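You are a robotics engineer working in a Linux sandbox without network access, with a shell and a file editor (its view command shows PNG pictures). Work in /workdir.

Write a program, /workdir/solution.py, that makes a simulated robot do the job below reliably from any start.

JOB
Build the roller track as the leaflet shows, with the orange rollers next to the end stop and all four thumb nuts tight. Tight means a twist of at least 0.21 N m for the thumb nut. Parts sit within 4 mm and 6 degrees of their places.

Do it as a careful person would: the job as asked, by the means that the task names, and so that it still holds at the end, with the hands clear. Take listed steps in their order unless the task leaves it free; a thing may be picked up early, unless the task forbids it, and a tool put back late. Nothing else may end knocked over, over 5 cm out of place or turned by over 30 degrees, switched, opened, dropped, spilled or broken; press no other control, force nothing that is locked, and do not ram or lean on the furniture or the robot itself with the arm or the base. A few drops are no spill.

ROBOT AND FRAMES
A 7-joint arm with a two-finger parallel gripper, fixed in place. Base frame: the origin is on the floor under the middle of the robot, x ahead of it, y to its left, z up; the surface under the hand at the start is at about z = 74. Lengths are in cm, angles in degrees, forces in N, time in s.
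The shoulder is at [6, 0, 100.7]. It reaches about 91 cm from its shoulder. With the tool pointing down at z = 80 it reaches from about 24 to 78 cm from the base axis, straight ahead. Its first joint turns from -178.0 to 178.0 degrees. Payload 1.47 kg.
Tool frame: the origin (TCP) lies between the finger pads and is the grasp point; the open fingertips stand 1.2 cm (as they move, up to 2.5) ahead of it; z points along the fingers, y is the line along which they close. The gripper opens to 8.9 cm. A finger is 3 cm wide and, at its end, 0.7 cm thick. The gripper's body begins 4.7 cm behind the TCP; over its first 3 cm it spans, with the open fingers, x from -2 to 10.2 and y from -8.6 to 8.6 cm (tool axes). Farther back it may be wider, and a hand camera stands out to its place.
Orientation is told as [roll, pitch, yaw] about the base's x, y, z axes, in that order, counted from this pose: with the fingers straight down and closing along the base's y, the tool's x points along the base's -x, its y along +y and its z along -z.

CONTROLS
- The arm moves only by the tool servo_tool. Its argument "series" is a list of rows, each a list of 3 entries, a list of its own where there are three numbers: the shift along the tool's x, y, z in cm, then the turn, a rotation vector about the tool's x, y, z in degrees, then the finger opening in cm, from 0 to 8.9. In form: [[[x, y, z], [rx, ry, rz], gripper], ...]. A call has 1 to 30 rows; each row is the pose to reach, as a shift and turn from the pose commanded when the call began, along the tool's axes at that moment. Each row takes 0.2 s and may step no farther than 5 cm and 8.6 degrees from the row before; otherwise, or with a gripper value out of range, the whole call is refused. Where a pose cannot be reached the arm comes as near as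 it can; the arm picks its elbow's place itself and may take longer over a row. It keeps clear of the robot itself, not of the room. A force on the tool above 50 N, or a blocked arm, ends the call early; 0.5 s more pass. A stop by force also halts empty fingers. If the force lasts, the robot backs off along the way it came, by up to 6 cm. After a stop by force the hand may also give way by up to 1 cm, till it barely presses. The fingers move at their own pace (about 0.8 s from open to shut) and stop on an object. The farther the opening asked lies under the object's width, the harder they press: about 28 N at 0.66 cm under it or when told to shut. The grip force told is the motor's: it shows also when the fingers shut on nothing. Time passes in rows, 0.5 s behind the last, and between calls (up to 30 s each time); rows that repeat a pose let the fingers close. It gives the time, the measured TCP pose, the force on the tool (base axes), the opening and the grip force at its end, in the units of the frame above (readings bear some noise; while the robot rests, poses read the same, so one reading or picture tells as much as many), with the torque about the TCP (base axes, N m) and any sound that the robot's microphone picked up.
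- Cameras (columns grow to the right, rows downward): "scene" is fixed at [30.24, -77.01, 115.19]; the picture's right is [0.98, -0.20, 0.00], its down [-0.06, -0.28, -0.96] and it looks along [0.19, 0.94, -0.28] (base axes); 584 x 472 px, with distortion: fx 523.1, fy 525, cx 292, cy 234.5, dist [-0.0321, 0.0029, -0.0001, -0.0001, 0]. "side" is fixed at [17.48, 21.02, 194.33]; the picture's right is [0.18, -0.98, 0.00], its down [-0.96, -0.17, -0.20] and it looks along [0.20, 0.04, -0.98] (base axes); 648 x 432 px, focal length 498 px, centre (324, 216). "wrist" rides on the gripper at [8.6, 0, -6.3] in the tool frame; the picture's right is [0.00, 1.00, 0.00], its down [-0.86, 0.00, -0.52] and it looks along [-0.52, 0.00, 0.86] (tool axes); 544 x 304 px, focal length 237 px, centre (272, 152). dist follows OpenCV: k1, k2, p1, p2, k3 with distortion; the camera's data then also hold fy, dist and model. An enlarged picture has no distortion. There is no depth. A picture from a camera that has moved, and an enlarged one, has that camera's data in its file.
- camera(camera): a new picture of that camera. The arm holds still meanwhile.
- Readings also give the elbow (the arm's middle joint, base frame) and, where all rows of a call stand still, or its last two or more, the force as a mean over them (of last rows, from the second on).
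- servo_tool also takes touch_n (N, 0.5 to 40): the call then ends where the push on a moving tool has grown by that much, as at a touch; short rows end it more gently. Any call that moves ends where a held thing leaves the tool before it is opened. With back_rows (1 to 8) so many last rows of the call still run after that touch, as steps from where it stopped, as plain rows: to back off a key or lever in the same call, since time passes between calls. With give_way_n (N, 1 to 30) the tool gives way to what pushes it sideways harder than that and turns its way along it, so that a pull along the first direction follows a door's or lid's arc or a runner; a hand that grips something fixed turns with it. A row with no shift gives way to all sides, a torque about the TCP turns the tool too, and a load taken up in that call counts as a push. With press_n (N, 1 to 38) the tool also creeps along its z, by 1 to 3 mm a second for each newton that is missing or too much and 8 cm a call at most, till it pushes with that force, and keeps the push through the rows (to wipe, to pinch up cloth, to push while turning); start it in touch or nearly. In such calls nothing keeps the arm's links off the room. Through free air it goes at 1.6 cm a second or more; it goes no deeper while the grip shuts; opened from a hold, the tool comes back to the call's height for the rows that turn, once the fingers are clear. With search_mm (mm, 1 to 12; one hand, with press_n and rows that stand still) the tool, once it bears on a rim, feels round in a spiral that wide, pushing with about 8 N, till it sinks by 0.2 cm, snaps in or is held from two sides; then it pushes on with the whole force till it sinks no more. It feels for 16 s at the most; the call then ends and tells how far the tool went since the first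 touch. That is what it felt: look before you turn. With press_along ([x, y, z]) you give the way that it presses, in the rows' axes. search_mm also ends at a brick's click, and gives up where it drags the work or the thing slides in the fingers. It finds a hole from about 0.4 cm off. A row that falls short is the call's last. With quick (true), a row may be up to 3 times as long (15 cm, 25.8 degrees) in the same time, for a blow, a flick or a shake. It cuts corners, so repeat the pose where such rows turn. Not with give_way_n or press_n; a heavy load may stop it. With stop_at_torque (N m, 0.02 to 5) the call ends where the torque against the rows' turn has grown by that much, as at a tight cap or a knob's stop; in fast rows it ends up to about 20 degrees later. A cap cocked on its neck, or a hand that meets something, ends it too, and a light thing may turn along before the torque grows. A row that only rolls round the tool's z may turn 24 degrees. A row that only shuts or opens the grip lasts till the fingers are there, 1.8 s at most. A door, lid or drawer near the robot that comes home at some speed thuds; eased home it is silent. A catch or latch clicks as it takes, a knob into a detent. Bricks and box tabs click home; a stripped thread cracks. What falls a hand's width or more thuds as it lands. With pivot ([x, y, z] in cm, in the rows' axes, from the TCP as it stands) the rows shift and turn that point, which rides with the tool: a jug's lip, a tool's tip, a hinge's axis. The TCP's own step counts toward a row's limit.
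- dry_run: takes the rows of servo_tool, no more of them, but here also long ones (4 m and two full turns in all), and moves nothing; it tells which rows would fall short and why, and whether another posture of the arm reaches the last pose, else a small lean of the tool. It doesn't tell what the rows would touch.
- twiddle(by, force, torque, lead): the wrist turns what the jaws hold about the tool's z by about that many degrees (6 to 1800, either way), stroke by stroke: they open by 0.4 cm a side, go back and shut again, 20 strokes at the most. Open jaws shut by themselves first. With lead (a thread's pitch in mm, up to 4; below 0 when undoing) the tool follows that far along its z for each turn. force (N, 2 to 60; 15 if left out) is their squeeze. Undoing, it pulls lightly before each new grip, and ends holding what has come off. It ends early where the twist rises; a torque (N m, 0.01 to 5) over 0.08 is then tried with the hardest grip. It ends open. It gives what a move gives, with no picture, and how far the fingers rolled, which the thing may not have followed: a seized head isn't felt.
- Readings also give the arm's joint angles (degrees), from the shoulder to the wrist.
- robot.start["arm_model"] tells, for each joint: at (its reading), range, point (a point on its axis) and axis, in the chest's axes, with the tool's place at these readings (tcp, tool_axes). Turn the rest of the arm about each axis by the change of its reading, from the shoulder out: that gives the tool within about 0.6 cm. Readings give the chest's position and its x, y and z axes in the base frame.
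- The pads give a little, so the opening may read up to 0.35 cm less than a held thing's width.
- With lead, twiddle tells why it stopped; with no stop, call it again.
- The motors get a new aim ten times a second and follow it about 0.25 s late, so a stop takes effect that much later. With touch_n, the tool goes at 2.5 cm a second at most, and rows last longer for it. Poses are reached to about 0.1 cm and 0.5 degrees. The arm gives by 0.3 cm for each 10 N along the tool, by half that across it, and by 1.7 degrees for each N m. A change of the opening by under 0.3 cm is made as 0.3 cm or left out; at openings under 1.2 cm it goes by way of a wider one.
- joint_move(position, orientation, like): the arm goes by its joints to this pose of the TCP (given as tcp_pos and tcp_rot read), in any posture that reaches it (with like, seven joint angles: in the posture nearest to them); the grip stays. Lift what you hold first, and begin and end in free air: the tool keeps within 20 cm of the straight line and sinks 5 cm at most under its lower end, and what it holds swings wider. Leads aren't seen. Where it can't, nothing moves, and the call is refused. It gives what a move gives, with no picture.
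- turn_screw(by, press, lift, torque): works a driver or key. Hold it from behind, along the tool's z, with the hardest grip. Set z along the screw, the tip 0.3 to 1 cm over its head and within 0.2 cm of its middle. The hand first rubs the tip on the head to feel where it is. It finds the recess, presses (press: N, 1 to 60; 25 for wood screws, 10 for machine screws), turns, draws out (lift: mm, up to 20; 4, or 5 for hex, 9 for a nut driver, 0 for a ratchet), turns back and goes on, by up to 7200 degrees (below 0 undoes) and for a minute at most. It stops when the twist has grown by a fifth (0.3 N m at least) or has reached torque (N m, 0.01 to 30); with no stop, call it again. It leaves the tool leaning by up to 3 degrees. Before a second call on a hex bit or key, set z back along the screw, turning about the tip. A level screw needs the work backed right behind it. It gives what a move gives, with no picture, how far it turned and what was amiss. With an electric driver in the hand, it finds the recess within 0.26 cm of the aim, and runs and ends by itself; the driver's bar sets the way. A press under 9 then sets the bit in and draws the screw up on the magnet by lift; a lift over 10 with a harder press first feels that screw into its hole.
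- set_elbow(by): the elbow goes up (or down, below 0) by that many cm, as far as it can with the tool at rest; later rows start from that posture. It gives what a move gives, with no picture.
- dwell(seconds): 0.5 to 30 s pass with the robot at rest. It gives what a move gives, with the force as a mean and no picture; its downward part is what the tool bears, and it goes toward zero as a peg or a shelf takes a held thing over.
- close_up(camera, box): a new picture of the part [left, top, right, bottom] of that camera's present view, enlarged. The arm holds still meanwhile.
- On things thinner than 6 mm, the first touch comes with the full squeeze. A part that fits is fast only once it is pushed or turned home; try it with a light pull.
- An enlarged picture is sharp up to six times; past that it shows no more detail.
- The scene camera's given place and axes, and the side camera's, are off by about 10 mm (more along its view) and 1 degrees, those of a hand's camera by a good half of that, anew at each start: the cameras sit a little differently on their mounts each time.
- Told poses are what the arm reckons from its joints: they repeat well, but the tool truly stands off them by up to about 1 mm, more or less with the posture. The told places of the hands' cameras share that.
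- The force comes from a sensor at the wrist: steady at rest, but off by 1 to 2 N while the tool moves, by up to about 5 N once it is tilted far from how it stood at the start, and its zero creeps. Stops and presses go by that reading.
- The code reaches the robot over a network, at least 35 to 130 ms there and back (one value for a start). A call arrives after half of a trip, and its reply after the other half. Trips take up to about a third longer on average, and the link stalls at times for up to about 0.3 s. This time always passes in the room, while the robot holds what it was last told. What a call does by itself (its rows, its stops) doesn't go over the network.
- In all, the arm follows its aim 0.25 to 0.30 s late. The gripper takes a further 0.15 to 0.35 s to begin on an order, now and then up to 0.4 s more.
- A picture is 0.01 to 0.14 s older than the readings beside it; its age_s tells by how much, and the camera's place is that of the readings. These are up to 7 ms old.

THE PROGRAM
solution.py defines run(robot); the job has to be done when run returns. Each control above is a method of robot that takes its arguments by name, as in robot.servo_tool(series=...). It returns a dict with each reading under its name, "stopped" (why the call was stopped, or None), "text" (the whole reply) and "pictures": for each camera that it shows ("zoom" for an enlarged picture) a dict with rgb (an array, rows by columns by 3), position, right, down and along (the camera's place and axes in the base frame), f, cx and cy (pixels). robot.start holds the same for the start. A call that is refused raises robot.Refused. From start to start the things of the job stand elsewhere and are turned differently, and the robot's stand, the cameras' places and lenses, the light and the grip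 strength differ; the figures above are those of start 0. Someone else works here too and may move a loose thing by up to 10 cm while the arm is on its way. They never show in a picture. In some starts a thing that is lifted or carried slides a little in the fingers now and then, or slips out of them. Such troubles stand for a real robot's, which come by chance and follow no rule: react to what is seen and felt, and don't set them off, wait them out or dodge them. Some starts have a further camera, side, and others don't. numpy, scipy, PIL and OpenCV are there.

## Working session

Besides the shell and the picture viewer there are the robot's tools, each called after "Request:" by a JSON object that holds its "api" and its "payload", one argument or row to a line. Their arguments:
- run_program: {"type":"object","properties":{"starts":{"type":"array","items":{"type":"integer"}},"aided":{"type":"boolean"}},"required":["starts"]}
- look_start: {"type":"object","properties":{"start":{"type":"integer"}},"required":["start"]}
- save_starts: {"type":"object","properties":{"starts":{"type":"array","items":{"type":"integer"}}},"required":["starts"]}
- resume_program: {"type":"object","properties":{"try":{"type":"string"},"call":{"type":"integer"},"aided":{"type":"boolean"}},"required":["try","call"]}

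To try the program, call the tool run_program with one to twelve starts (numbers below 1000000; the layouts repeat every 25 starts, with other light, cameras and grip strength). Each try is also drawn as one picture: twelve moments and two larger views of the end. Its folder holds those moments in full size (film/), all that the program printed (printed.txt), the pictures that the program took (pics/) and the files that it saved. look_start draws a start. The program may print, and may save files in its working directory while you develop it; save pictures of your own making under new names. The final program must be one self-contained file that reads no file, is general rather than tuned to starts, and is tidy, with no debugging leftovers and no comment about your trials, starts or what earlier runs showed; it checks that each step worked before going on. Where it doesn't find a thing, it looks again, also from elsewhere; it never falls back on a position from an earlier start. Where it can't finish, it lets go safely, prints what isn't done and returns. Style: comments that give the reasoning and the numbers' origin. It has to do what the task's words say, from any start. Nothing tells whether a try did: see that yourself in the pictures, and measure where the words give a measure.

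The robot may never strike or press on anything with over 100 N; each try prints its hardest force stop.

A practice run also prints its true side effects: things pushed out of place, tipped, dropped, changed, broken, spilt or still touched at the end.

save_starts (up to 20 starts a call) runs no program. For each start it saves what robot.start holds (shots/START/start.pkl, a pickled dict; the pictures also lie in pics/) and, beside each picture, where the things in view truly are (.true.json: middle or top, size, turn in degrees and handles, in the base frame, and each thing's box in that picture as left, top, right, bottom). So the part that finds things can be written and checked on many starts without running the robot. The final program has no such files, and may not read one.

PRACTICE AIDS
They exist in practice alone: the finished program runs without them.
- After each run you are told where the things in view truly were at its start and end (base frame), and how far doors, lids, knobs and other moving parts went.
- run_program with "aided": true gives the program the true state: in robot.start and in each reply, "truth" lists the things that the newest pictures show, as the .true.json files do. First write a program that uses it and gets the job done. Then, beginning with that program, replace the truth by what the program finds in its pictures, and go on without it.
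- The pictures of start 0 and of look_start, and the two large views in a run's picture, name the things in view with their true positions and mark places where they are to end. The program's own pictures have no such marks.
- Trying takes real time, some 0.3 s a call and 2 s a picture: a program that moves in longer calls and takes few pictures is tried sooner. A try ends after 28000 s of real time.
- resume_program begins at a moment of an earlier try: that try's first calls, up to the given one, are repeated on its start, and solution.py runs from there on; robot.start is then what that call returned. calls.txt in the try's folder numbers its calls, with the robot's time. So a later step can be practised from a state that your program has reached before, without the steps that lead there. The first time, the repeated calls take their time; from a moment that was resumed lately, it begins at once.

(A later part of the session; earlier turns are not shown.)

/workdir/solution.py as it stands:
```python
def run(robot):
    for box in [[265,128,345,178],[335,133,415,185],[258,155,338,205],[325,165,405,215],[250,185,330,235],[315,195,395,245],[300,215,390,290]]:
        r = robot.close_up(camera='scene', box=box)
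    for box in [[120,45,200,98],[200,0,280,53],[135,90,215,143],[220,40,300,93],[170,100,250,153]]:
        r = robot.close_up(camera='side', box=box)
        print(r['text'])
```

View /workdir/tmp/m_side.png

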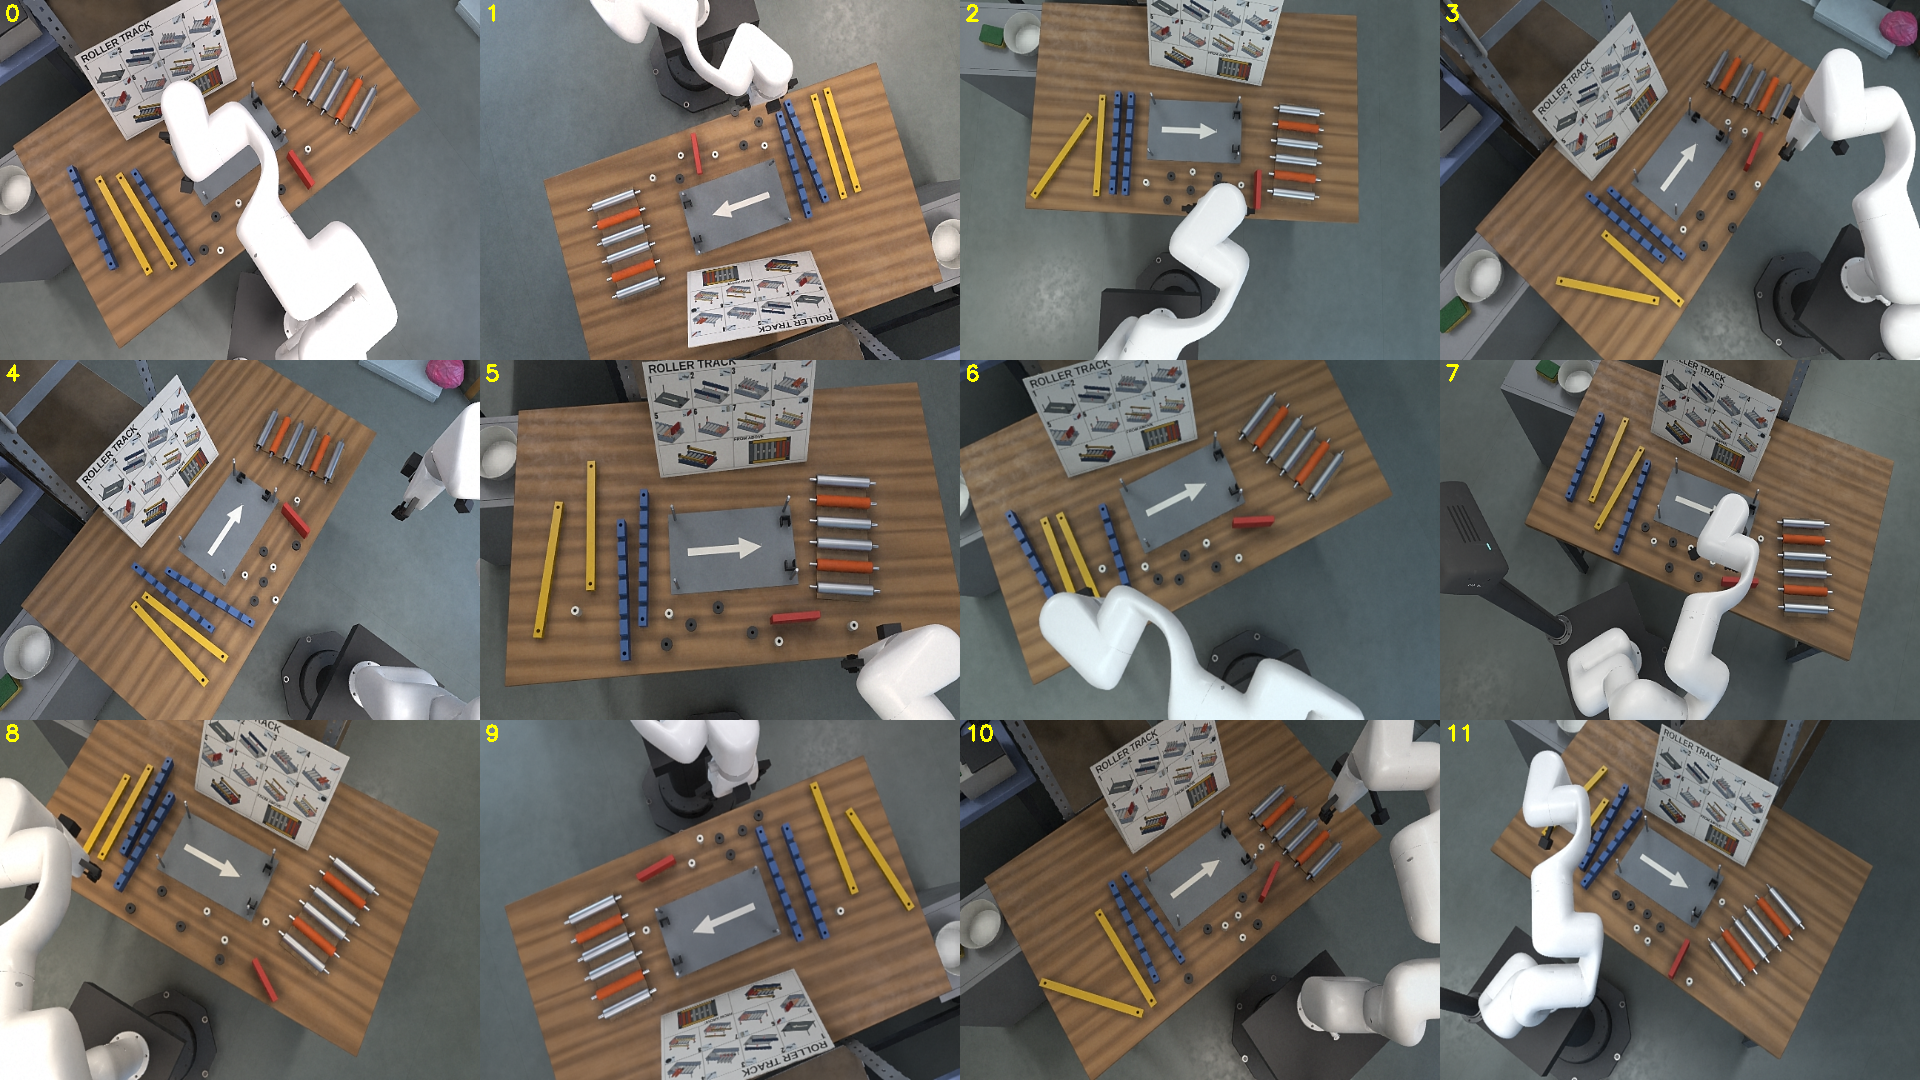

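View /workdir/tmp/m_scene.png

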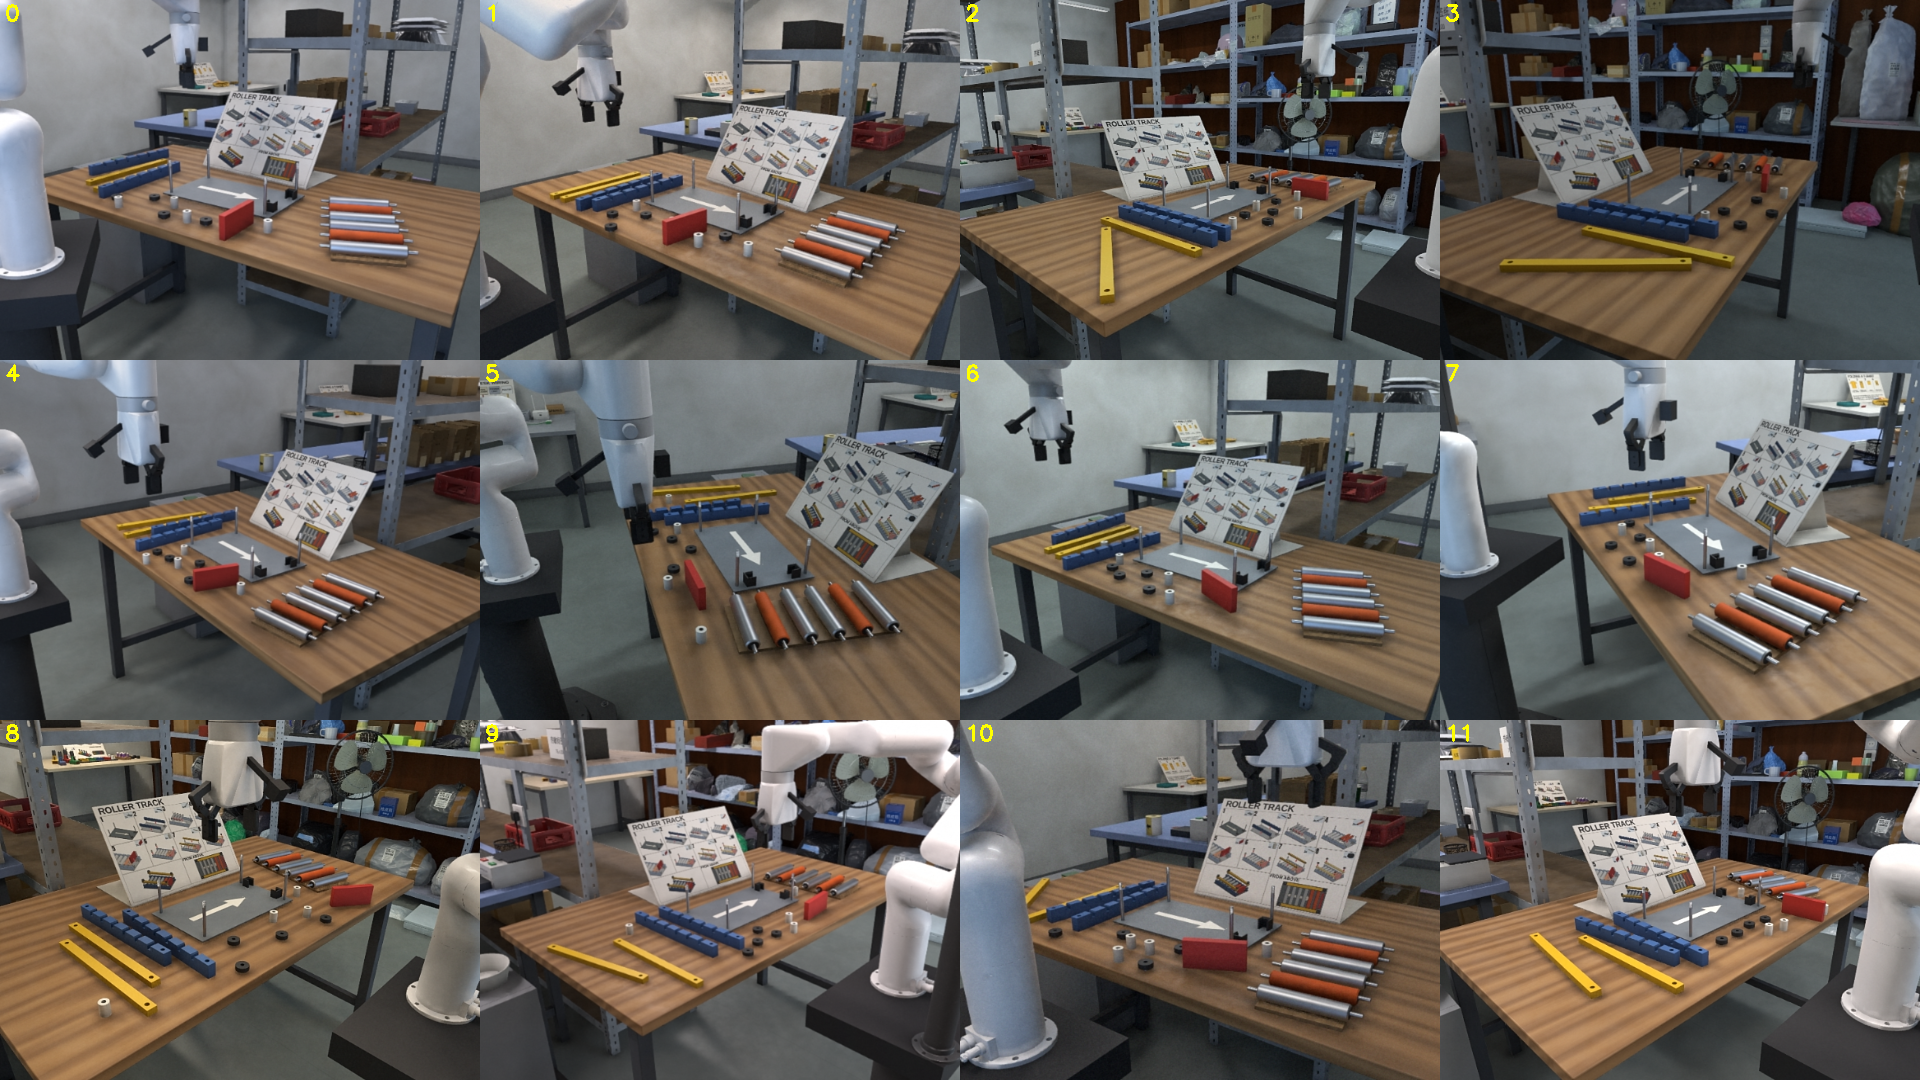

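View /workdir/tmp/m_wrist.png

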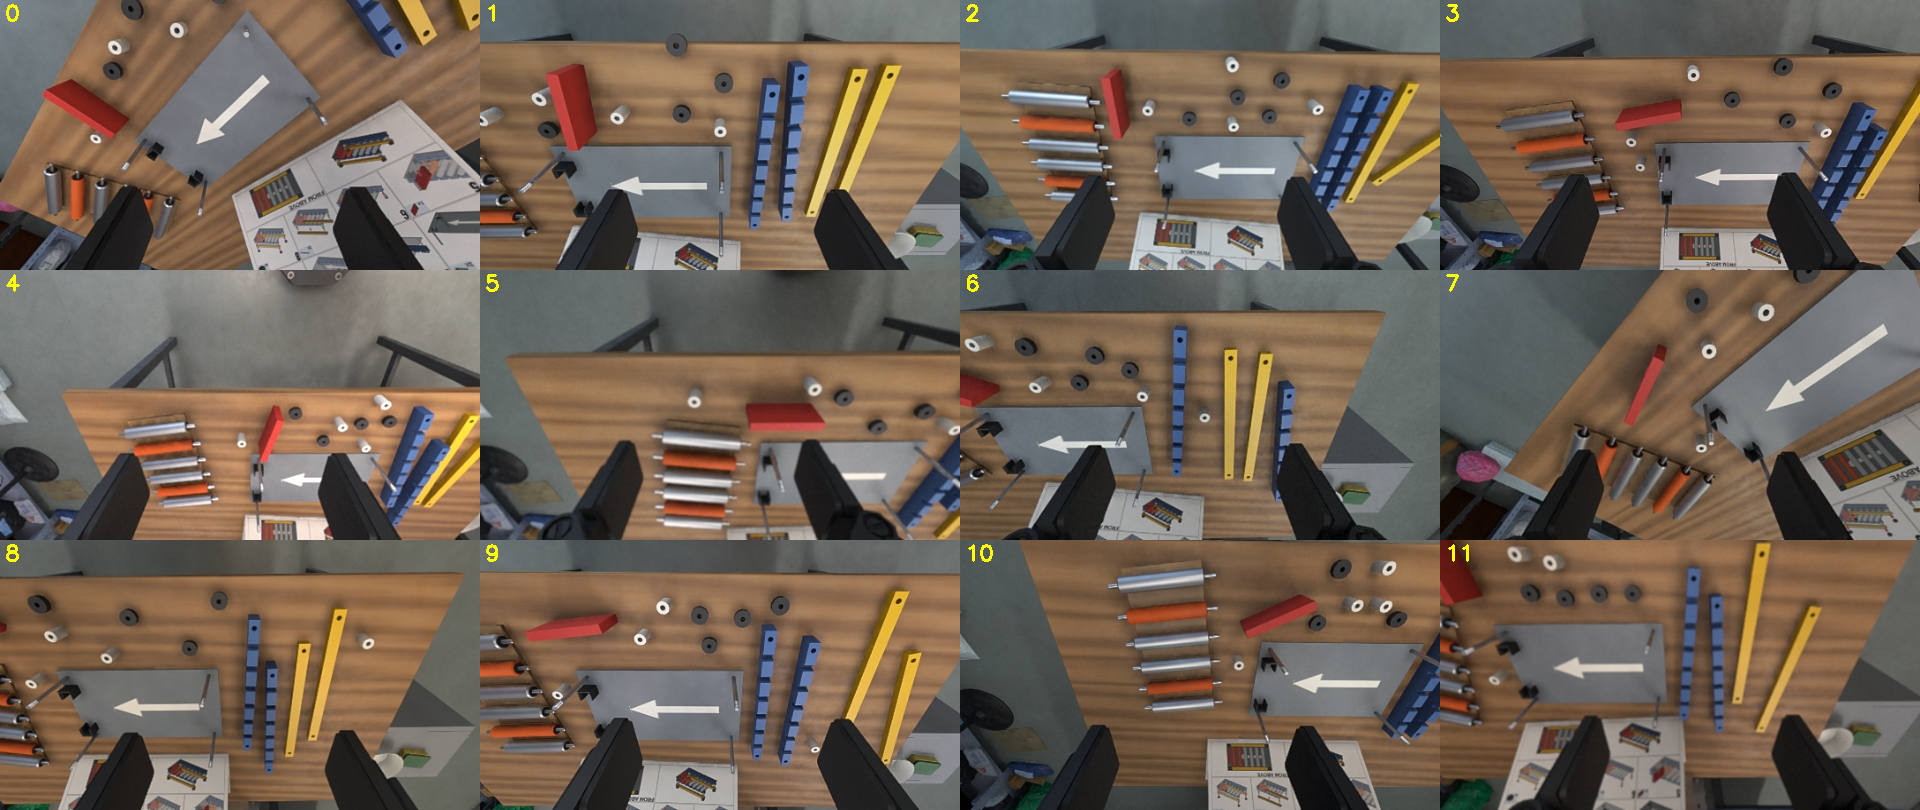

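```bash
cd /workdir; cat > tmp/grid.py <<'EOF'
import sys, cv2, numpy as np
# usage: grid.py out cols width files...
out, cols, w = sys.argv[1], int(sys.argv[2]), int(sys.argv[3])
ims=[]
for f in sys.argv[4:]:
    im=cv2.imread(f); h=int(im.shape[0]*w/im.shape[1]); im=cv2.resize(im,(w,h),interpolation=cv2.INTER_CUBIC if w>im.shape[1] else cv2.INTER_AREA)
    cv2.putText(im,f.split('/')[-1][:-4],(4,14),0,0.45,(0,255,255),1); ims.append(im)
H=max(i.shape[0] for i in ims)
ims=[np.pad(i,((0,H-i.shape[0]),(0,0),(0,0))) for i in ims]
while len(ims)%cols: ims.append(np.zeros_like(ims[0]))
cv2.imwrite(out,np.vstack([np.hstack(ims[i:i+cols]) for i in range(0,len(ims),cols)]))
EOF
python3 tmp/grid.py tmp/g.png 3 584 runs/003_start0/pics/00[1-7]_zoom.png runs/003_start0/pics/011_zoom.png runs/003_start0/pics/008_zoom.png
```

```text
(no output)
```

View /workdir/tmp/g.png

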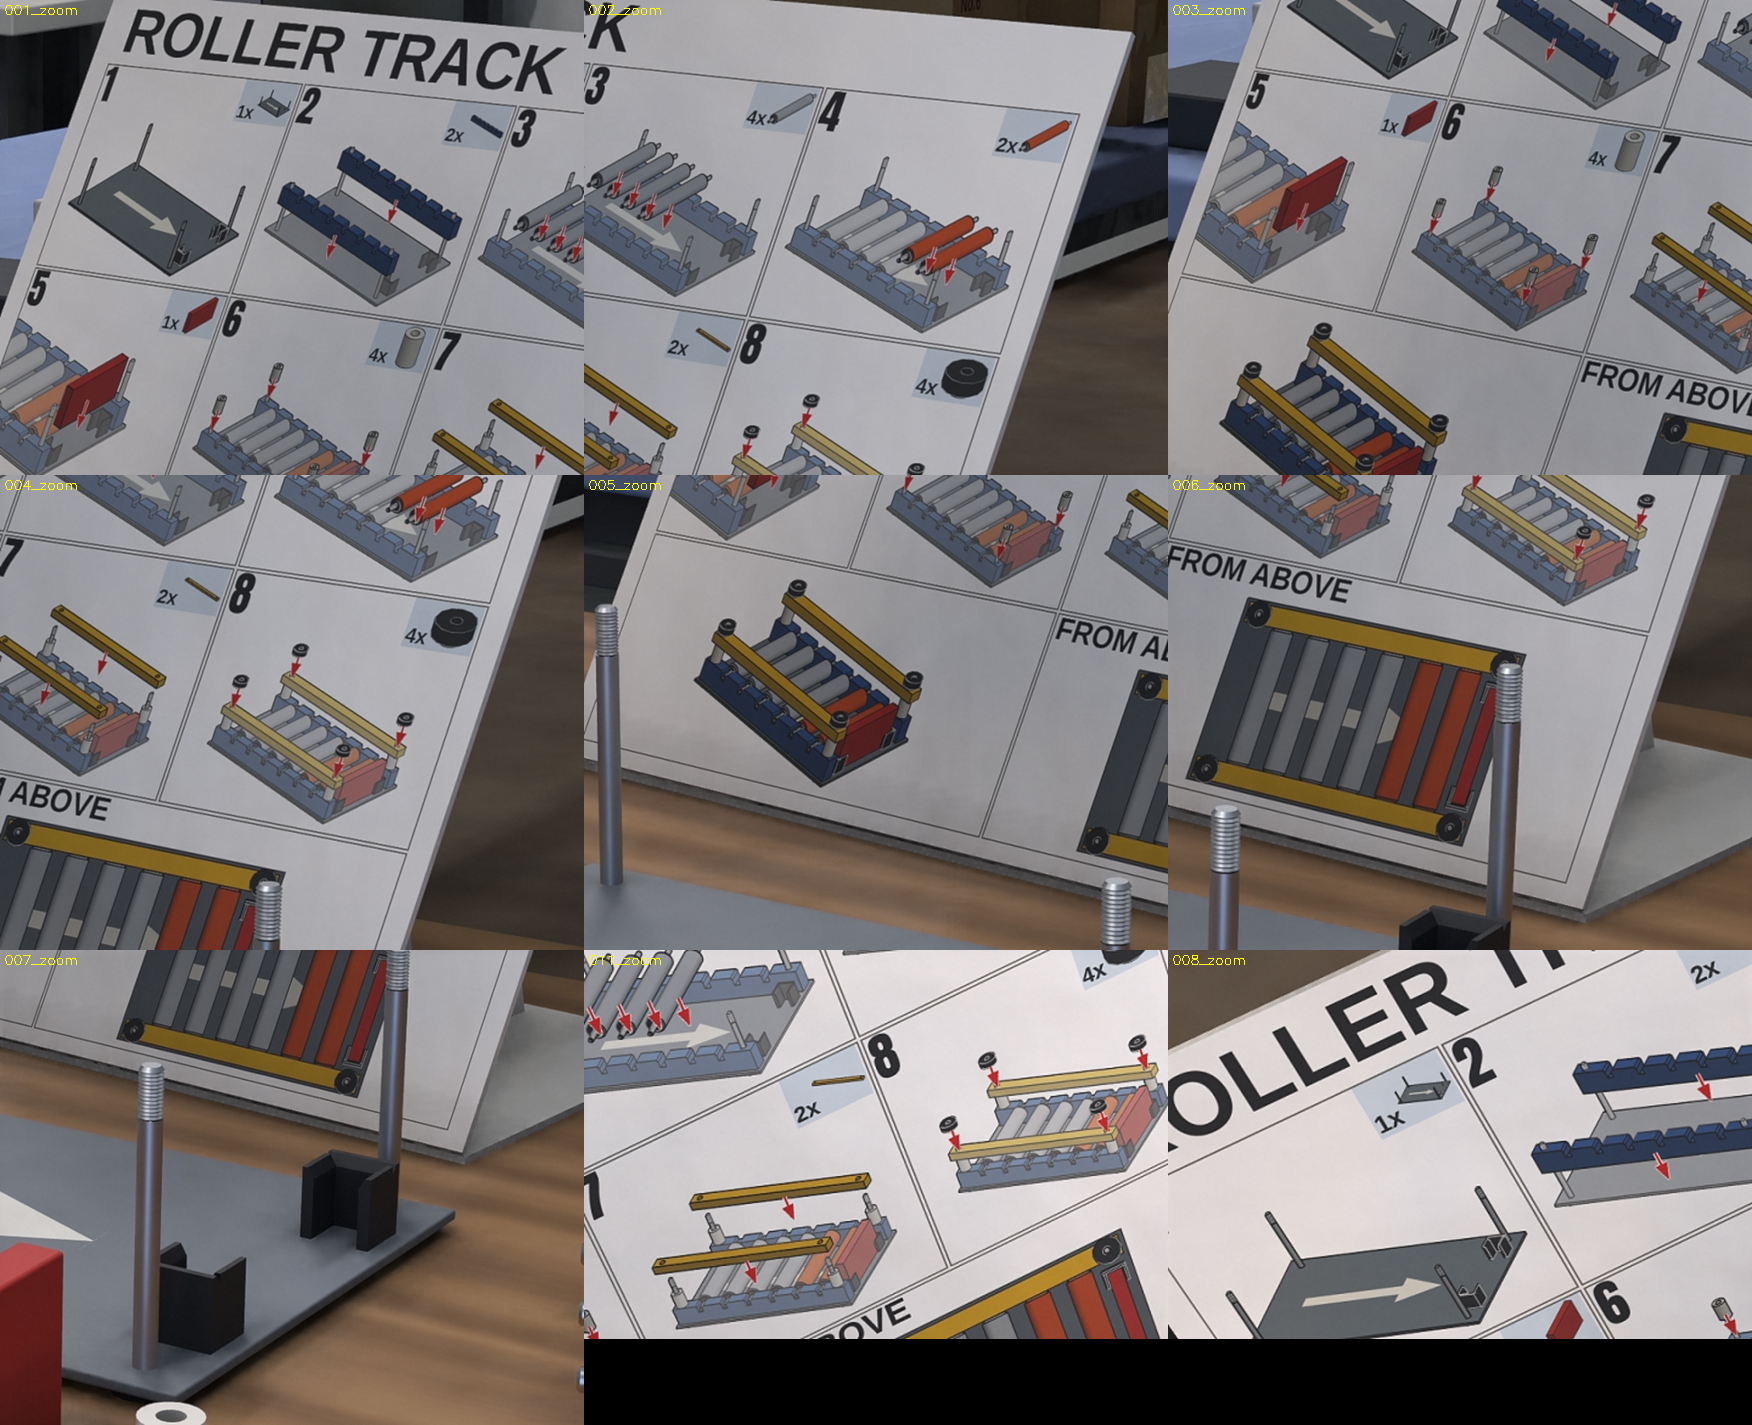

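```bash
cd /workdir; cat > tmp/tr.py <<'EOF'
import json,glob,pickle,numpy as np
for i in range(12):
    T={}
    for f in glob.glob(f'shots/{i}/pics/*.true.json'):
        for t in json.load(open(f))['things']:
            T[(t['name'],tuple(t['centre']))]=t
    by={}
    for (n,c),t in sorted(T.items()):
        by.setdefault(n.split()[-1] if 'roller' not in n else n[0]+'roll',[]).append('(%.0f,%.0f|%.0f)'%(c[0],c[1],t['yaw']) if n.split()[-1] in('rail','bar','stop') else '(%.0f,%.0f)'%(c[0],c[1]))
    print(i,'z',set(t['foot_top_z'][0] for t in T.values()),' '.join(k+':'+''.join(v) for k,v in by.items()))
print(set((t['name'],tuple(t['size'])) for i in range(12) for f in glob.glob(f'shots/{i}/pics/*.true.json') for t in json.load(open(f))['things']))
s=pickle.load(open('shots/4/start.pkl','rb')); print(s.keys()); print({k:v for k,v in s['pictures']['wrist'].items() if k!='rgb'}); print(s['arm_model'])
EOF
python3 tmp/tr.py; cat runs/003_start0/pics/001_zoom.json; cat runs/003_start0/calls.txt | head -5; python3 --version; pip list 2>/dev/null | head -40
```

```text
0 z {74.0, 74.8} broll:(72,-5)(78,10) stop:(48,8|-44) bar:(22,61|44)(25,54|46) rail:(23,71|40)(27,49|47) sleeve:(21,29)(35,26)(37,15)(54,6) sroll:(70,-10)(74,-0)(76,5)(80,15) nut:(20,34)
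1 z {74.0, 74.8} broll:(60,-42)(76,-42) stop:(50,-12|-97) bar:(60,37|1)(61,32|0) rail:(60,24|6)(62,18|0) sleeve:(48,-17)(52,-6)(52,-28)(54,11) sroll:(55,-42)(65,-42)(71,-42)(82,-42) nut:(46,11)
2 z {74.0, 74.8} broll:(55,-45)(71,-46) stop:(50,-32|-91) bar:(58,38|146)(62,25|0) rail:(63,14|179)(63,19|0) sleeve:(43,-10)(51,8)(51,-26)(55,-9) sroll:(49,-45)(60,-46)(66,-46)(76,-46) nut:(53,-1)
3 z {74.0, 74.8} broll:(62,-32)(78,-30) stop:(55,-11|11) bar:(64,40|0)(68,52|28) rail:(71,30|-1)(76,35|-179) sleeve:(48,-3)(60,24)(62,-16)(68,-14) sroll:(57,-33)(68,-32)(73,-31)(84,-30) nut:(52,23)
4 z {74.0, 74.8} broll:(55,-53)(71,-50) stop:(50,-27|75) bar:(63,20|1)(64,26|-7) rail:(61,9|6)(70,16|0) sleeve:(42,-3)(48,-10)(53,-34)(55,-3) sroll:(49,-53)(60,-52)(65,-51)(76,-50) nut:(48,1)
5 z {74.0, 74.8} broll:(57,-38)(73,-40) stop:(46,-24|0) bar:(62,40|172)(73,29|0) rail:(56,20|1)(63,15|178) sleeve:(41,-19)(43,-38)(49,8)(51,32) sroll:(51,-38)(62,-39)(67,-40)(78,-41) nut:(42,10)
6 z {74.0, 74.8} broll:(60,-39)(74,-32) stop:(52,-15|-22) bar:(63,36|3)(64,42|1) rail:(60,26|-4)(70,48|-172) sleeve:(45,-7)(53,0)(55,19)(60,31) sroll:(55,-42)(64,-37)(69,-35)(79,-30) nut:(51,17)
7 z {74.0, 74.8} broll:(70,-6)(78,8) stop:(51,5|63) bar:(26,52|38)(26,63|45) rail:(18,67|48)(27,43|47) sleeve:(30,29)(40,22)(46,15)(64,14) sroll:(68,-11)(73,-1)(75,3)(80,13) nut:(29,35)
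8 z {74.0, 74.8} broll:(58,-35)(74,-38) stop:(41,-26|147) bar:(58,41|1)(64,35|1) rail:(59,25|178)(68,30|2) sleeve:(45,-11)(47,46)(50,-3)(55,-20) sroll:(53,-34)(64,-36)(69,-37)(80,-39) nut:(40,19)
9 z {74.0, 74.8} broll:(53,-43)(69,-42) stop:(44,-21|-174) bar:(55,33|-179)(65,44|13) rail:(61,12|1)(63,20|0) sleeve:(41,-6)(46,-11)(58,-30)(74,26) sroll:(47,-43)(58,-42)(63,-42)(74,-42) nut:(41,13)
10 z {74.0, 74.8} broll:(42,-30)(58,-28) stop:(42,-10|-154) bar:(49,55|39)(52,40|0) rail:(57,27|1)(57,34|-7) sleeve:(35,7)(41,4)(41,9)(53,-16) sroll:(37,-30)(48,-29)(53,-29)(64,-27) nut:(36,28)
11 z {74.0, 74.8} broll:(50,-47)(66,-52) stop:(37,-32|-86) bar:(52,20|0)(62,30|173) rail:(55,8|-3)(60,15|6) sleeve:(34,-38)(36,-20)(38,-15)(60,-35) sroll:(45,-45)(56,-49)(61,-50)(71,-54) nut:(43,-2)
{('steel roller', (2.7, 2.7, 18.6)), ('brake roller', (2.7, 2.7, 18.6)), ('slotted side rail', (33.0, 2.0, 3.6)), ('guide bar', (33.0, 2.2, 1.6)), ('thumb nut', (3.0, 3.0, 1.6)), ('end stop', (1.6, 12.0, 6.2)), ('spacer sleeve', (2.0, 2.0, 3.0))}
dict_keys(['stopped', 'text', 'time_s', 'tcp_pos', 'tcp_rot', 'force', 'moment', 'gripper_width', 'grip_force', 'joint angles', 'elbow', 'chest position', 'chest axes', 'pictures', 'arm_model'])
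{'position': array([ 18.82, -34.15, 115.23]), 'right': array([8.e-04, 1.e+00, 2.e-04]), 'down': array([ 8.56e-01, -7.00e-04,  5.17e-01]), 'along': array([ 5.17e-01, -3.00e-04, -8.56e-01]), 'f': 236.8, 'cx': 272.0, 'cy': 152.0, 'age_s': 0.035}
{'at': [-58.58, -14.46, 0.65, 111.97, 0.14, 82.49, 122.09], 'range': [[-175.0, 175.0], [-116.0, 118.0], [-175.0, 175.0], [-3.0, 181.0], [-175.0, 175.0], [-95.0, 178.0], [-175.0, 175.0]], 'point': [[6.0, 0.0, 0.0], [6.0, 0.0, 0.0], [2.19, 6.24, 28.37], [4.89, 1.94, 29.68], [23.45, -27.7, 32.89], [23.45, -27.7, 32.89], [27.47, -34.15, 23.19]], 'axis': [[0.0, 0.0, 1.0], [0.8534, 0.5212, 0.0], [-0.1301, 0.2131, 0.9683], [0.8477, 0.5305, -0.0028], [0.5257, -0.8406, -0.1307], [0.8478, 0.5303, -0.0004], [-0.0004, -0.0001, -1.0]], 'slides': [False, False, False, False, False, False, False], 'tcp': [27.47, -34.15, 8.21], 'tool_axes': [[-1.0, 0.0012, 0.0004], [0.0012, 1.0, -0.0001], [-0.0004, -0.0001, -1.0]]}
{"position": [30.24, -77.01, 115.19], "right": [0.9806, -0.1959, 0.0], "down": [-0.0558, -0.2795, -0.9585], "along": [0.1878, 0.9399, -0.285], "f": 3811.6, "cx": 196.9, "cy": 829.7, "age_s": 0.107}1 0.1 s close_up
2 0.1 s close_up
3 0.2 s close_up
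4 0.2 s close_up
5 0.3 s close_up
Python 3.13.15
```

```bash
cd /workdir; cat > tmp/xlib.py <<'EOF'
import numpy as np, time, pickle
from scipy.spatial.transform import Rotation as Rot
R0=np.diag([-1.,1,-1])
def rpy2R(rpy): return Rot.from_euler('xyz',rpy,degrees=True).as_matrix()@R0
def R2rpy(R): return Rot.from_matrix(R@R0.T).as_euler('xyz',degrees=True)
def rv(v): return Rot.from_rotvec(np.radians(v)).as_matrix()
def toolR(psi,tilt=0):
    # camera side towards heading psi; tilt>0 swings the fingers towards the camera side
    return rv([0,0,psi-180])@R0@rv([0,tilt,0])
class Arm:
    def __init__(s,robot):
        s.r=robot; s.last=robot.start; s.p=np.array(s.last['tcp_pos']); s.R=rpy2R(s.last['tcp_rot']); s.g=min(8.9,s.last['gripper_width']); s.log=[]
    def meas(s): return np.array(s.last['tcp_pos']),rpy2R(s.last['tcp_rot'])
    def rep(s,tag):
        p,R=s.meas(); l=s.last
        print(tag,'t%.1f'%l['time_s'],l['tcp_pos'],'dp',np.round(p-s.p,2),'dr',np.round(np.degrees(Rot.from_matrix(R@s.R.T).as_rotvec()),2),'F',l['force'],'M',l['moment'],'w',l['gripper_width'],l['grip_force'],'q',np.round(l['joint angles']).astype(int),l['stopped'] or '')
    def go(s,p=None,R=None,g=None,step=4.0,astep=7.5,hold=1,**kw):
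        p=s.p if p is None else np.array(p,float); R=s.R if R is None else R; g=s.g if g is None else g
        while True:
            d=s.R.T@(p-s.p); w=np.degrees(Rot.from_matrix(s.R.T@R).as_rotvec())
            n=max(1,int(np.ceil(max(np.linalg.norm(d)/step,np.linalg.norm(w)/astep))))
            m=min(n,30-hold)
            rows=[[(d*k/n).tolist(),(w*k/n).tolist(),float(g)] for k in range(1,m+1)]
            rows+=[rows[-1]]*hold
            s.last=s.r.servo_tool(series=rows,**kw); s.g=g
            if s.last['stopped']:
                s.p,s.R=s.meas(); break
            s.p=s.p+s.R@d*m/n; s.R=s.R@rv(w*m/n)
            if m==n: break
        return s.last
    def jm(s,p,R,like=None):
        kw={} if like is None else dict(like=list(map(float,like)))
        s.last=s.r.joint_move(position=list(map(float,p)),orientation=R2rpy(R).tolist(),**kw); s.p=np.array(p,float); s.R=R
        return s.last
    def cam_at(s,c,psi,tilt):
        R=toolR(psi,tilt); return np.array(c)-R@np.array([8.6,0,-6.3]),R
    def pic(s,tag,cam='wrist',box=None):
        r=s.r.camera(camera=cam) if box is None else s.r.close_up(camera=cam,box=[float(b) for b in box])
        p=dict(list(r['pictures'].values())[0]); p['tag']=tag; p['tcp_pos']=s.last['tcp_pos']; p['tcp_rot']=s.last['tcp_rot']; p['q']=s.last['joint angles']; p['w']=s.last['gripper_width']; p['truth']=r.get('truth')
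        s.log.append(p); return p
    def zoom(s,tag,X,k=6,cam='wrist',ref=None):
        if cam=='wrist':
            p,R=s.meas(); c=p+R@[8.6,0,-6.3]; A=R@np.array([[0,1,0],[-.856,0,-.517],[-.517,0,.856]]).T; f,cx,cy,W,H=236.8,272,152,544,304
        else:
            P=s.r.start['pictures'][cam]; c=P['position']; A=np.array([P['right'],P['down'],P['along']]).T; f,cx,cy=P['f'],P['cx'],P['cy']; H,W=P['rgb'].shape[:2]
        v=A.T@(np.array(X)-c); u=cx+f*v[0]/v[2]; w=cy+f*v[1]/v[2]
        u=np.clip(u,W/k/2,W-W/k/2); w=np.clip(w,H/k/2,H-H/k/2)
        return s.pic(tag,cam,[u-W/k/2,w-H/k/2,u+W/k/2,w+H/k/2])
    def save(s,name='log.pkl'): pickle.dump(s.log,open(name,'wb'))
EOF
cat > tmp/e1.py <<'EOF'
def run(robot):
    a=Arm(robot)
    a.go(a.p+[0,0,12]); a.rep('up'); print(a.last['text'], list(a.last['pictures']))
    p,R=a.cam_at([55,-8,125],0,31)
    t=time.time(); a.jm(p,R,[0,-10,0,80,0,60,0]); a.rep('jm'); print(a.last['text'],time.time()-t)
    t=time.time(); a.pic('top'); print('pic',time.time()-t)
    t=time.time(); a.pic('top2',box=[136,76,408,228]); print('pic',time.time()-t)
    a.zoom('hand',a.p+[0,0,6],2,'scene')
    for y in (-35,25):
        t=time.time(); a.go(*a.cam_at([58,y,120],0,31)); a.rep('go'); print(time.time()-t); a.pic('top')
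    a.go(*a.cam_at([58,20,100],0,31)); a.rep('go'); a.pic('rail')
    a.zoom('railend',[39.5+1.5,19.7,77.6],6)
    a.go(*a.cam_at([45,19.7,98],0,31)); a.rep('go'); a.pic('rail')
    a.zoom('railend',[39.5+1.5,19.7,77.6],6)
    a.zoom('nut',[42,10,75.6],6)
    a.zoom('sleeve',[49,8,77],6)
    a.zoom('hand',a.p+[0,0,6],2,'scene')
    a.go(*a.cam_at([58,20,112],0,31)); a.go(*a.cam_at([62,-8,110],0,31)); a.rep('go'); a.pic('plate')
    a.go(*a.cam_at([62,-39,105],0,31)); a.rep('go'); a.pic('rollers')
    a.zoom('rollers',[51,-38,75],2.5,'scene')
    a.zoom('rollers',[51,-46,75],6,'scene')
    a.zoom('rail',[56,20,76],6,'scene')
    a.zoom('rail',[63,15,76],6,'scene')
    a.save()
EOF
cat tmp/xlib.py tmp/e1.py > solution.py
```

```text
(no output)
```

Request:
{"api": "run_program", "payload": {
  "starts": [5],
  "aided": true
}}

```text
start 5: the program ran to its end; ended at 23 s after 27 calls; force stops 0; side effects: none; picture: runs/004_start5/film.png
truly, at the start (base frame, cm): slotted side rail middle [63.1, 14.7, 75.8], turned 178.0 degrees; guide bar middle [62.5, 40.1, 74.8], turned 172.0 degrees; slotted side rail middle [55.8, 20.2, 75.8], turned 1.0 degrees; guide bar middle [72.6, 29.0, 74.8], turned 0.0 degrees; steel roller middle [51.3, -37.6, 76.2], turned 0.0 degrees; steel roller middle [62.0, -39.0, 76.2], turned 0.0 degrees; steel roller middle [67.4, -39.7, 76.2], turned 0.0 degrees; steel roller middle [78.1, -41.2, 76.2], turned 0.0 degrees; brake roller middle [56.7, -38.3, 76.2], turned 0.0 degrees; brake roller middle [72.7, -40.5, 76.2], turned 0.0 degrees; spacer sleeve middle [51.4, 32.5, 75.5], turned 109.0 degrees; spacer sleeve middle [48.9, 8.5, 75.5], turned -21.0 degrees; spacer sleeve middle [42.7, -38.5, 75.5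], turned 176.0 degrees; spacer sleeve middle [40.6, -19.0, 75.5], turned 94.0 degrees; end stop middle [45.5, -23.5, 77.1], turned 0.0 degrees; thumb nut middle [42.2, 9.6, 74.8], turned -162.0 degrees
truly, at the end (base frame, cm): slotted side rail middle [63.1, 14.7, 75.8], turned 178.0 degrees; guide bar middle [62.5, 40.1, 74.8], turned 172.0 degrees; slotted side rail middle [55.8, 20.2, 75.8], turned 1.0 degrees; guide bar middle [72.6, 29.0, 74.8], turned 0.0 degrees; steel roller middle [51.3, -37.6, 76.2], turned 0.0 degrees; steel roller middle [62.0, -39.0, 76.2], turned 0.0 degrees; steel roller middle [67.4, -39.7, 76.2], turned 0.0 degrees; steel roller middle [78.1, -41.2, 76.2], turned 0.0 degrees; brake roller middle [56.7, -38.3, 76.2], turned 0.0 degrees; brake roller middle [72.7, -40.5, 76.2], turned 0.0 degrees; spacer sleeve middle [51.4, 32.5, 75.5], turned 109.0 degrees; spacer sleeve middle [48.9, 8.5, 75.5], turned -21.0 degrees; spacer sleeve middle [42.7, -38.5, 75.5], turned 176.0 degrees; spacer sleeve middle [40.6, -19.0, 75.5], turned 94.0 degrees; end stop middle [45.5, -23.5, 77.1], turned 0.0 degrees; thumb nut middle [42.2, 9.6, 74.8], turned -162.0 degrees
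up t1.4 [34.11, -34.46, 111.49] dp [0.07 0.04 0.06] dr [-0.1  0.   0.1] F [-0.1, -0.3, 0.1] M [0.06, -0.02, 0.01] w 8.87 0.0 q [-50  -6  -1  99   0  87 129] 
time_s: 1.4
tcp_pos: [34.11, -34.46, 111.49]
tcp_rot: [-0.1, 0.0, 0.0]
force: [-0.1, -0.3, 0.1]
moment: [0.06, -0.02, 0.01]
gripper_width: 8.87
grip_force: 0.0
joint angles: [-50.1, -5.9, -0.6, 99.2, -0.1, 86.6, 129.3]
elbow: [7.4, -1.7, 130.38]
joints allow a turn about the tool's z of: [40.0, -300.0]
chest position: [0.01, 0.02, 100.69]
chest axes: [[1.0, 0.0, 0.0], [0.0, 1.0, 0.0], [0.0, 0.0, 1.0]] []
jm t5.2 [50.91, -7.97, 115.17] dp [ 0.04  0.03 -0.  ] dr [ 0.09  0.2  -0.15] F [-0.4, -0.7, 0.0] M [0.09, -0.09, 0.05] w 8.87 0.0 q [-40 -29  21 123  24  56 -27] 
time_s: 5.2
tcp_pos: [50.91, -7.97, 115.17]
tcp_rot: [-0.1, 30.8, 179.8]
force: [-0.4, -0.7, 0.0]
moment: [0.09, -0.09, 0.05]
gripper_width: 8.87
grip_force: 0.0
joint angles: [-40.1, -28.6, 20.9, 122.9, 23.6, 56.1, -27.3]
elbow: [-0.21, 7.7, 128.81]
chest position: [0.01, 0.02, 100.69]
chest axes: [[1.0, 0.0, 0.0], [0.0, 1.0, 0.0], [0.0, 0.0, 1.0]] 1.0468201637268066
pic 0.5905659198760986
pic 0.33742785453796387
go t7.8 [53.85, -35.04, 110.17] dp [-0.02 -0.04 -0.  ] dr [-0.09  0.1  -0.05] F [0.1, -0.5, 0.2] M [0.08, -0.01, 0.03] w 8.87 0.1 q [-46   4   3  99  25  55 -53] 
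0.8295972347259521
go t11.9 [53.86, 25.04, 110.13] dp [-0.01  0.04 -0.04] dr [-0.09  0.1   0.05] F [0.4, -1.1, -0.1] M [0.16, -0.01, 0.09] w 8.87 0.0 q [-45 -25  67 114  14  48  19] 
1.179969072341919
go t14.0 [53.85, 19.98, 90.22] dp [-0.02 -0.02  0.05] dr [-0.09  0.1   0.05] F [0.3, -0.7, -0.2] M [0.1, -0.03, 0.06] w 8.87 0.1 q [-69 -18  96 139  12  12  20] 
go t15.7 [40.86, 19.66, 88.24] dp [-0.01 -0.04  0.07] dr [-0.09 -0.    0.05] F [0.0, -0.6, -0.3] M [0.09, -0.06, 0.05] w 8.87 0.1 q [-19 -30  63 161  25  12  22] 
go t20.4 [57.89, -8.01, 100.16] dp [ 0.02 -0.01 -0.01] dr [-0.09  0.1   0.05] F [-0.6, -0.6, 0.3] M [0.09, -0.09, 0.05] w 8.87 0.1 q [-36 -10  26 132  20  27 -25] 
go t23.0 [57.84, -39.0, 95.22] dp [-0.03 -0.    0.05] dr [-0.09  0.1   0.05] F [-0.1, -0.5, 0.3] M [0.09, -0.04, 0.05] w 8.87 0.1 q [-53  21  13 102  26  37 -60]
```

```bash
cd /workdir; d=$(ls -d runs/* | tail -1); ls $d $d/pics | tr '\n' ' '; cat $d/printed.txt | head -c 1500
```

```text
runs/004_start5: calls.txt film film.png log.pkl pics printed.txt solution.py  runs/004_start5/pics: 000_scene.json 000_scene.png 000_side.json 000_side.png 000_wrist.json 000_wrist.png 004_wrist.json 004_wrist.png 005_zoom.json 005_zoom.png 006_zoom.json 006_zoom.png 008_wrist.json 008_wrist.png 011_wrist.json 011_wrist.png 013_wrist.json 013_wrist.png 014_zoom.json 014_zoom.png 016_wrist.json 016_wrist.png 017_zoom.json 017_zoom.png 018_zoom.json 018_zoom.png 019_zoom.json 019_zoom.png 020_zoom.json 020_zoom.png 024_wrist.json 024_wrist.png 027_wrist.json 027_wrist.png 028_zoom.json 028_zoom.png 029_zoom.json 029_zoom.png 030_zoom.json 030_zoom.png 031_zoom.json 031_zoom.png up t1.4 [34.11, -34.46, 111.49] dp [0.07 0.04 0.06] dr [-0.1  0.   0.1] F [-0.1, -0.3, 0.1] M [0.06, -0.02, 0.01] w 8.87 0.0 q [-50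  -6  -1  99   0  87 129] 
time_s: 1.4
tcp_pos: [34.11, -34.46, 111.49]
tcp_rot: [-0.1, 0.0, 0.0]
force: [-0.1, -0.3, 0.1]
moment: [0.06, -0.02, 0.01]
gripper_width: 8.87
grip_force: 0.0
joint angles: [-50.1, -5.9, -0.6, 99.2, -0.1, 86.6, 129.3]
elbow: [7.4, -1.7, 130.38]
joints allow a turn about the tool's z of: [40.0, -300.0]
chest position: [0.01, 0.02, 100.69]
chest axes: [[1.0, 0.0, 0.0], [0.0, 1.0, 0.0], [0.0, 0.0, 1.0]] []
jm t5.2 [50.91, -7.97, 115.17] dp [ 0.04  0.03 -0.  ] dr [ 0.09  0.2  -0.15] F [-0.4, -0.7, 0.0] M [0.09, -0.09, 0.05] w 8.87 0.0 q [-40 -29  21 123  24  56 -27] 
time_s: 5.2
tcp_pos: [50.91, -7.97, 115.17]
tcp_rot: [-0.1, 30.8, 179.8]
force: [-0.4, -0.7, 0.0]
moment: [0.09, -0.09, 0.05]
gripper_width: 8.87
grip_force: 0.0
joint angles: [-40.1, -28.6, 20.9, 122.9, 23.6, 56.1, -27.3]
elbow: [-0.21, 7.7, 128.81]
chest position: [0.01, 0.02, 100.69]
chest axes: [[1.0, 0.0, 0.0], [0.0, 1.0, 0.0], [0.0, 0.0, 1.0]] 1.0468201637268066
pic 0.5905659198760986
pic 0.33742785453796387
go t7.8 [53.85, -35.04, 110.17] dp [-0.02 -0.04 -0.  ] dr [-0.09  0.1  -0.05] F [0.1, -0.5, 0.2] M [0.08, -0.01, 0.03] w 8.87 0.1 q [-46   4   3  99  25  55 -53] 
0.8295972347259521
go t11.9 [53.86, 25.04, 110.13] dp [-0.01  0.04 -0.04] dr [-0.09  0.1   0.05] F [0.4, -1.1, -0.1] M [0.16, -0.01, 0.09] w 8.87 0.0 q [-45 -25  67 114  14  48  19] 
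1.17996
```

```bash
cd /workdir; P=runs/004_start5/pics; python3 tmp/grid.py tmp/g.png 3 544 $P/004_wrist.png $P/008_wrist.png $P/011_wrist.png $P/013_wrist.png $P/016_wrist.png $P/017_zoom.png $P/018_zoom.png $P/019_zoom.png $P/024_wrist.png $P/027_wrist.png $P/014_zoom.png $P/005_zoom.png;  python3 tmp/grid.py tmp/g2.png 3 584 $P/006_zoom.png $P/020_zoom.png $P/028_zoom.png $P/029_zoom.png $P/030_zoom.png $P/031_zoom.png
```

```text
(no output)
```

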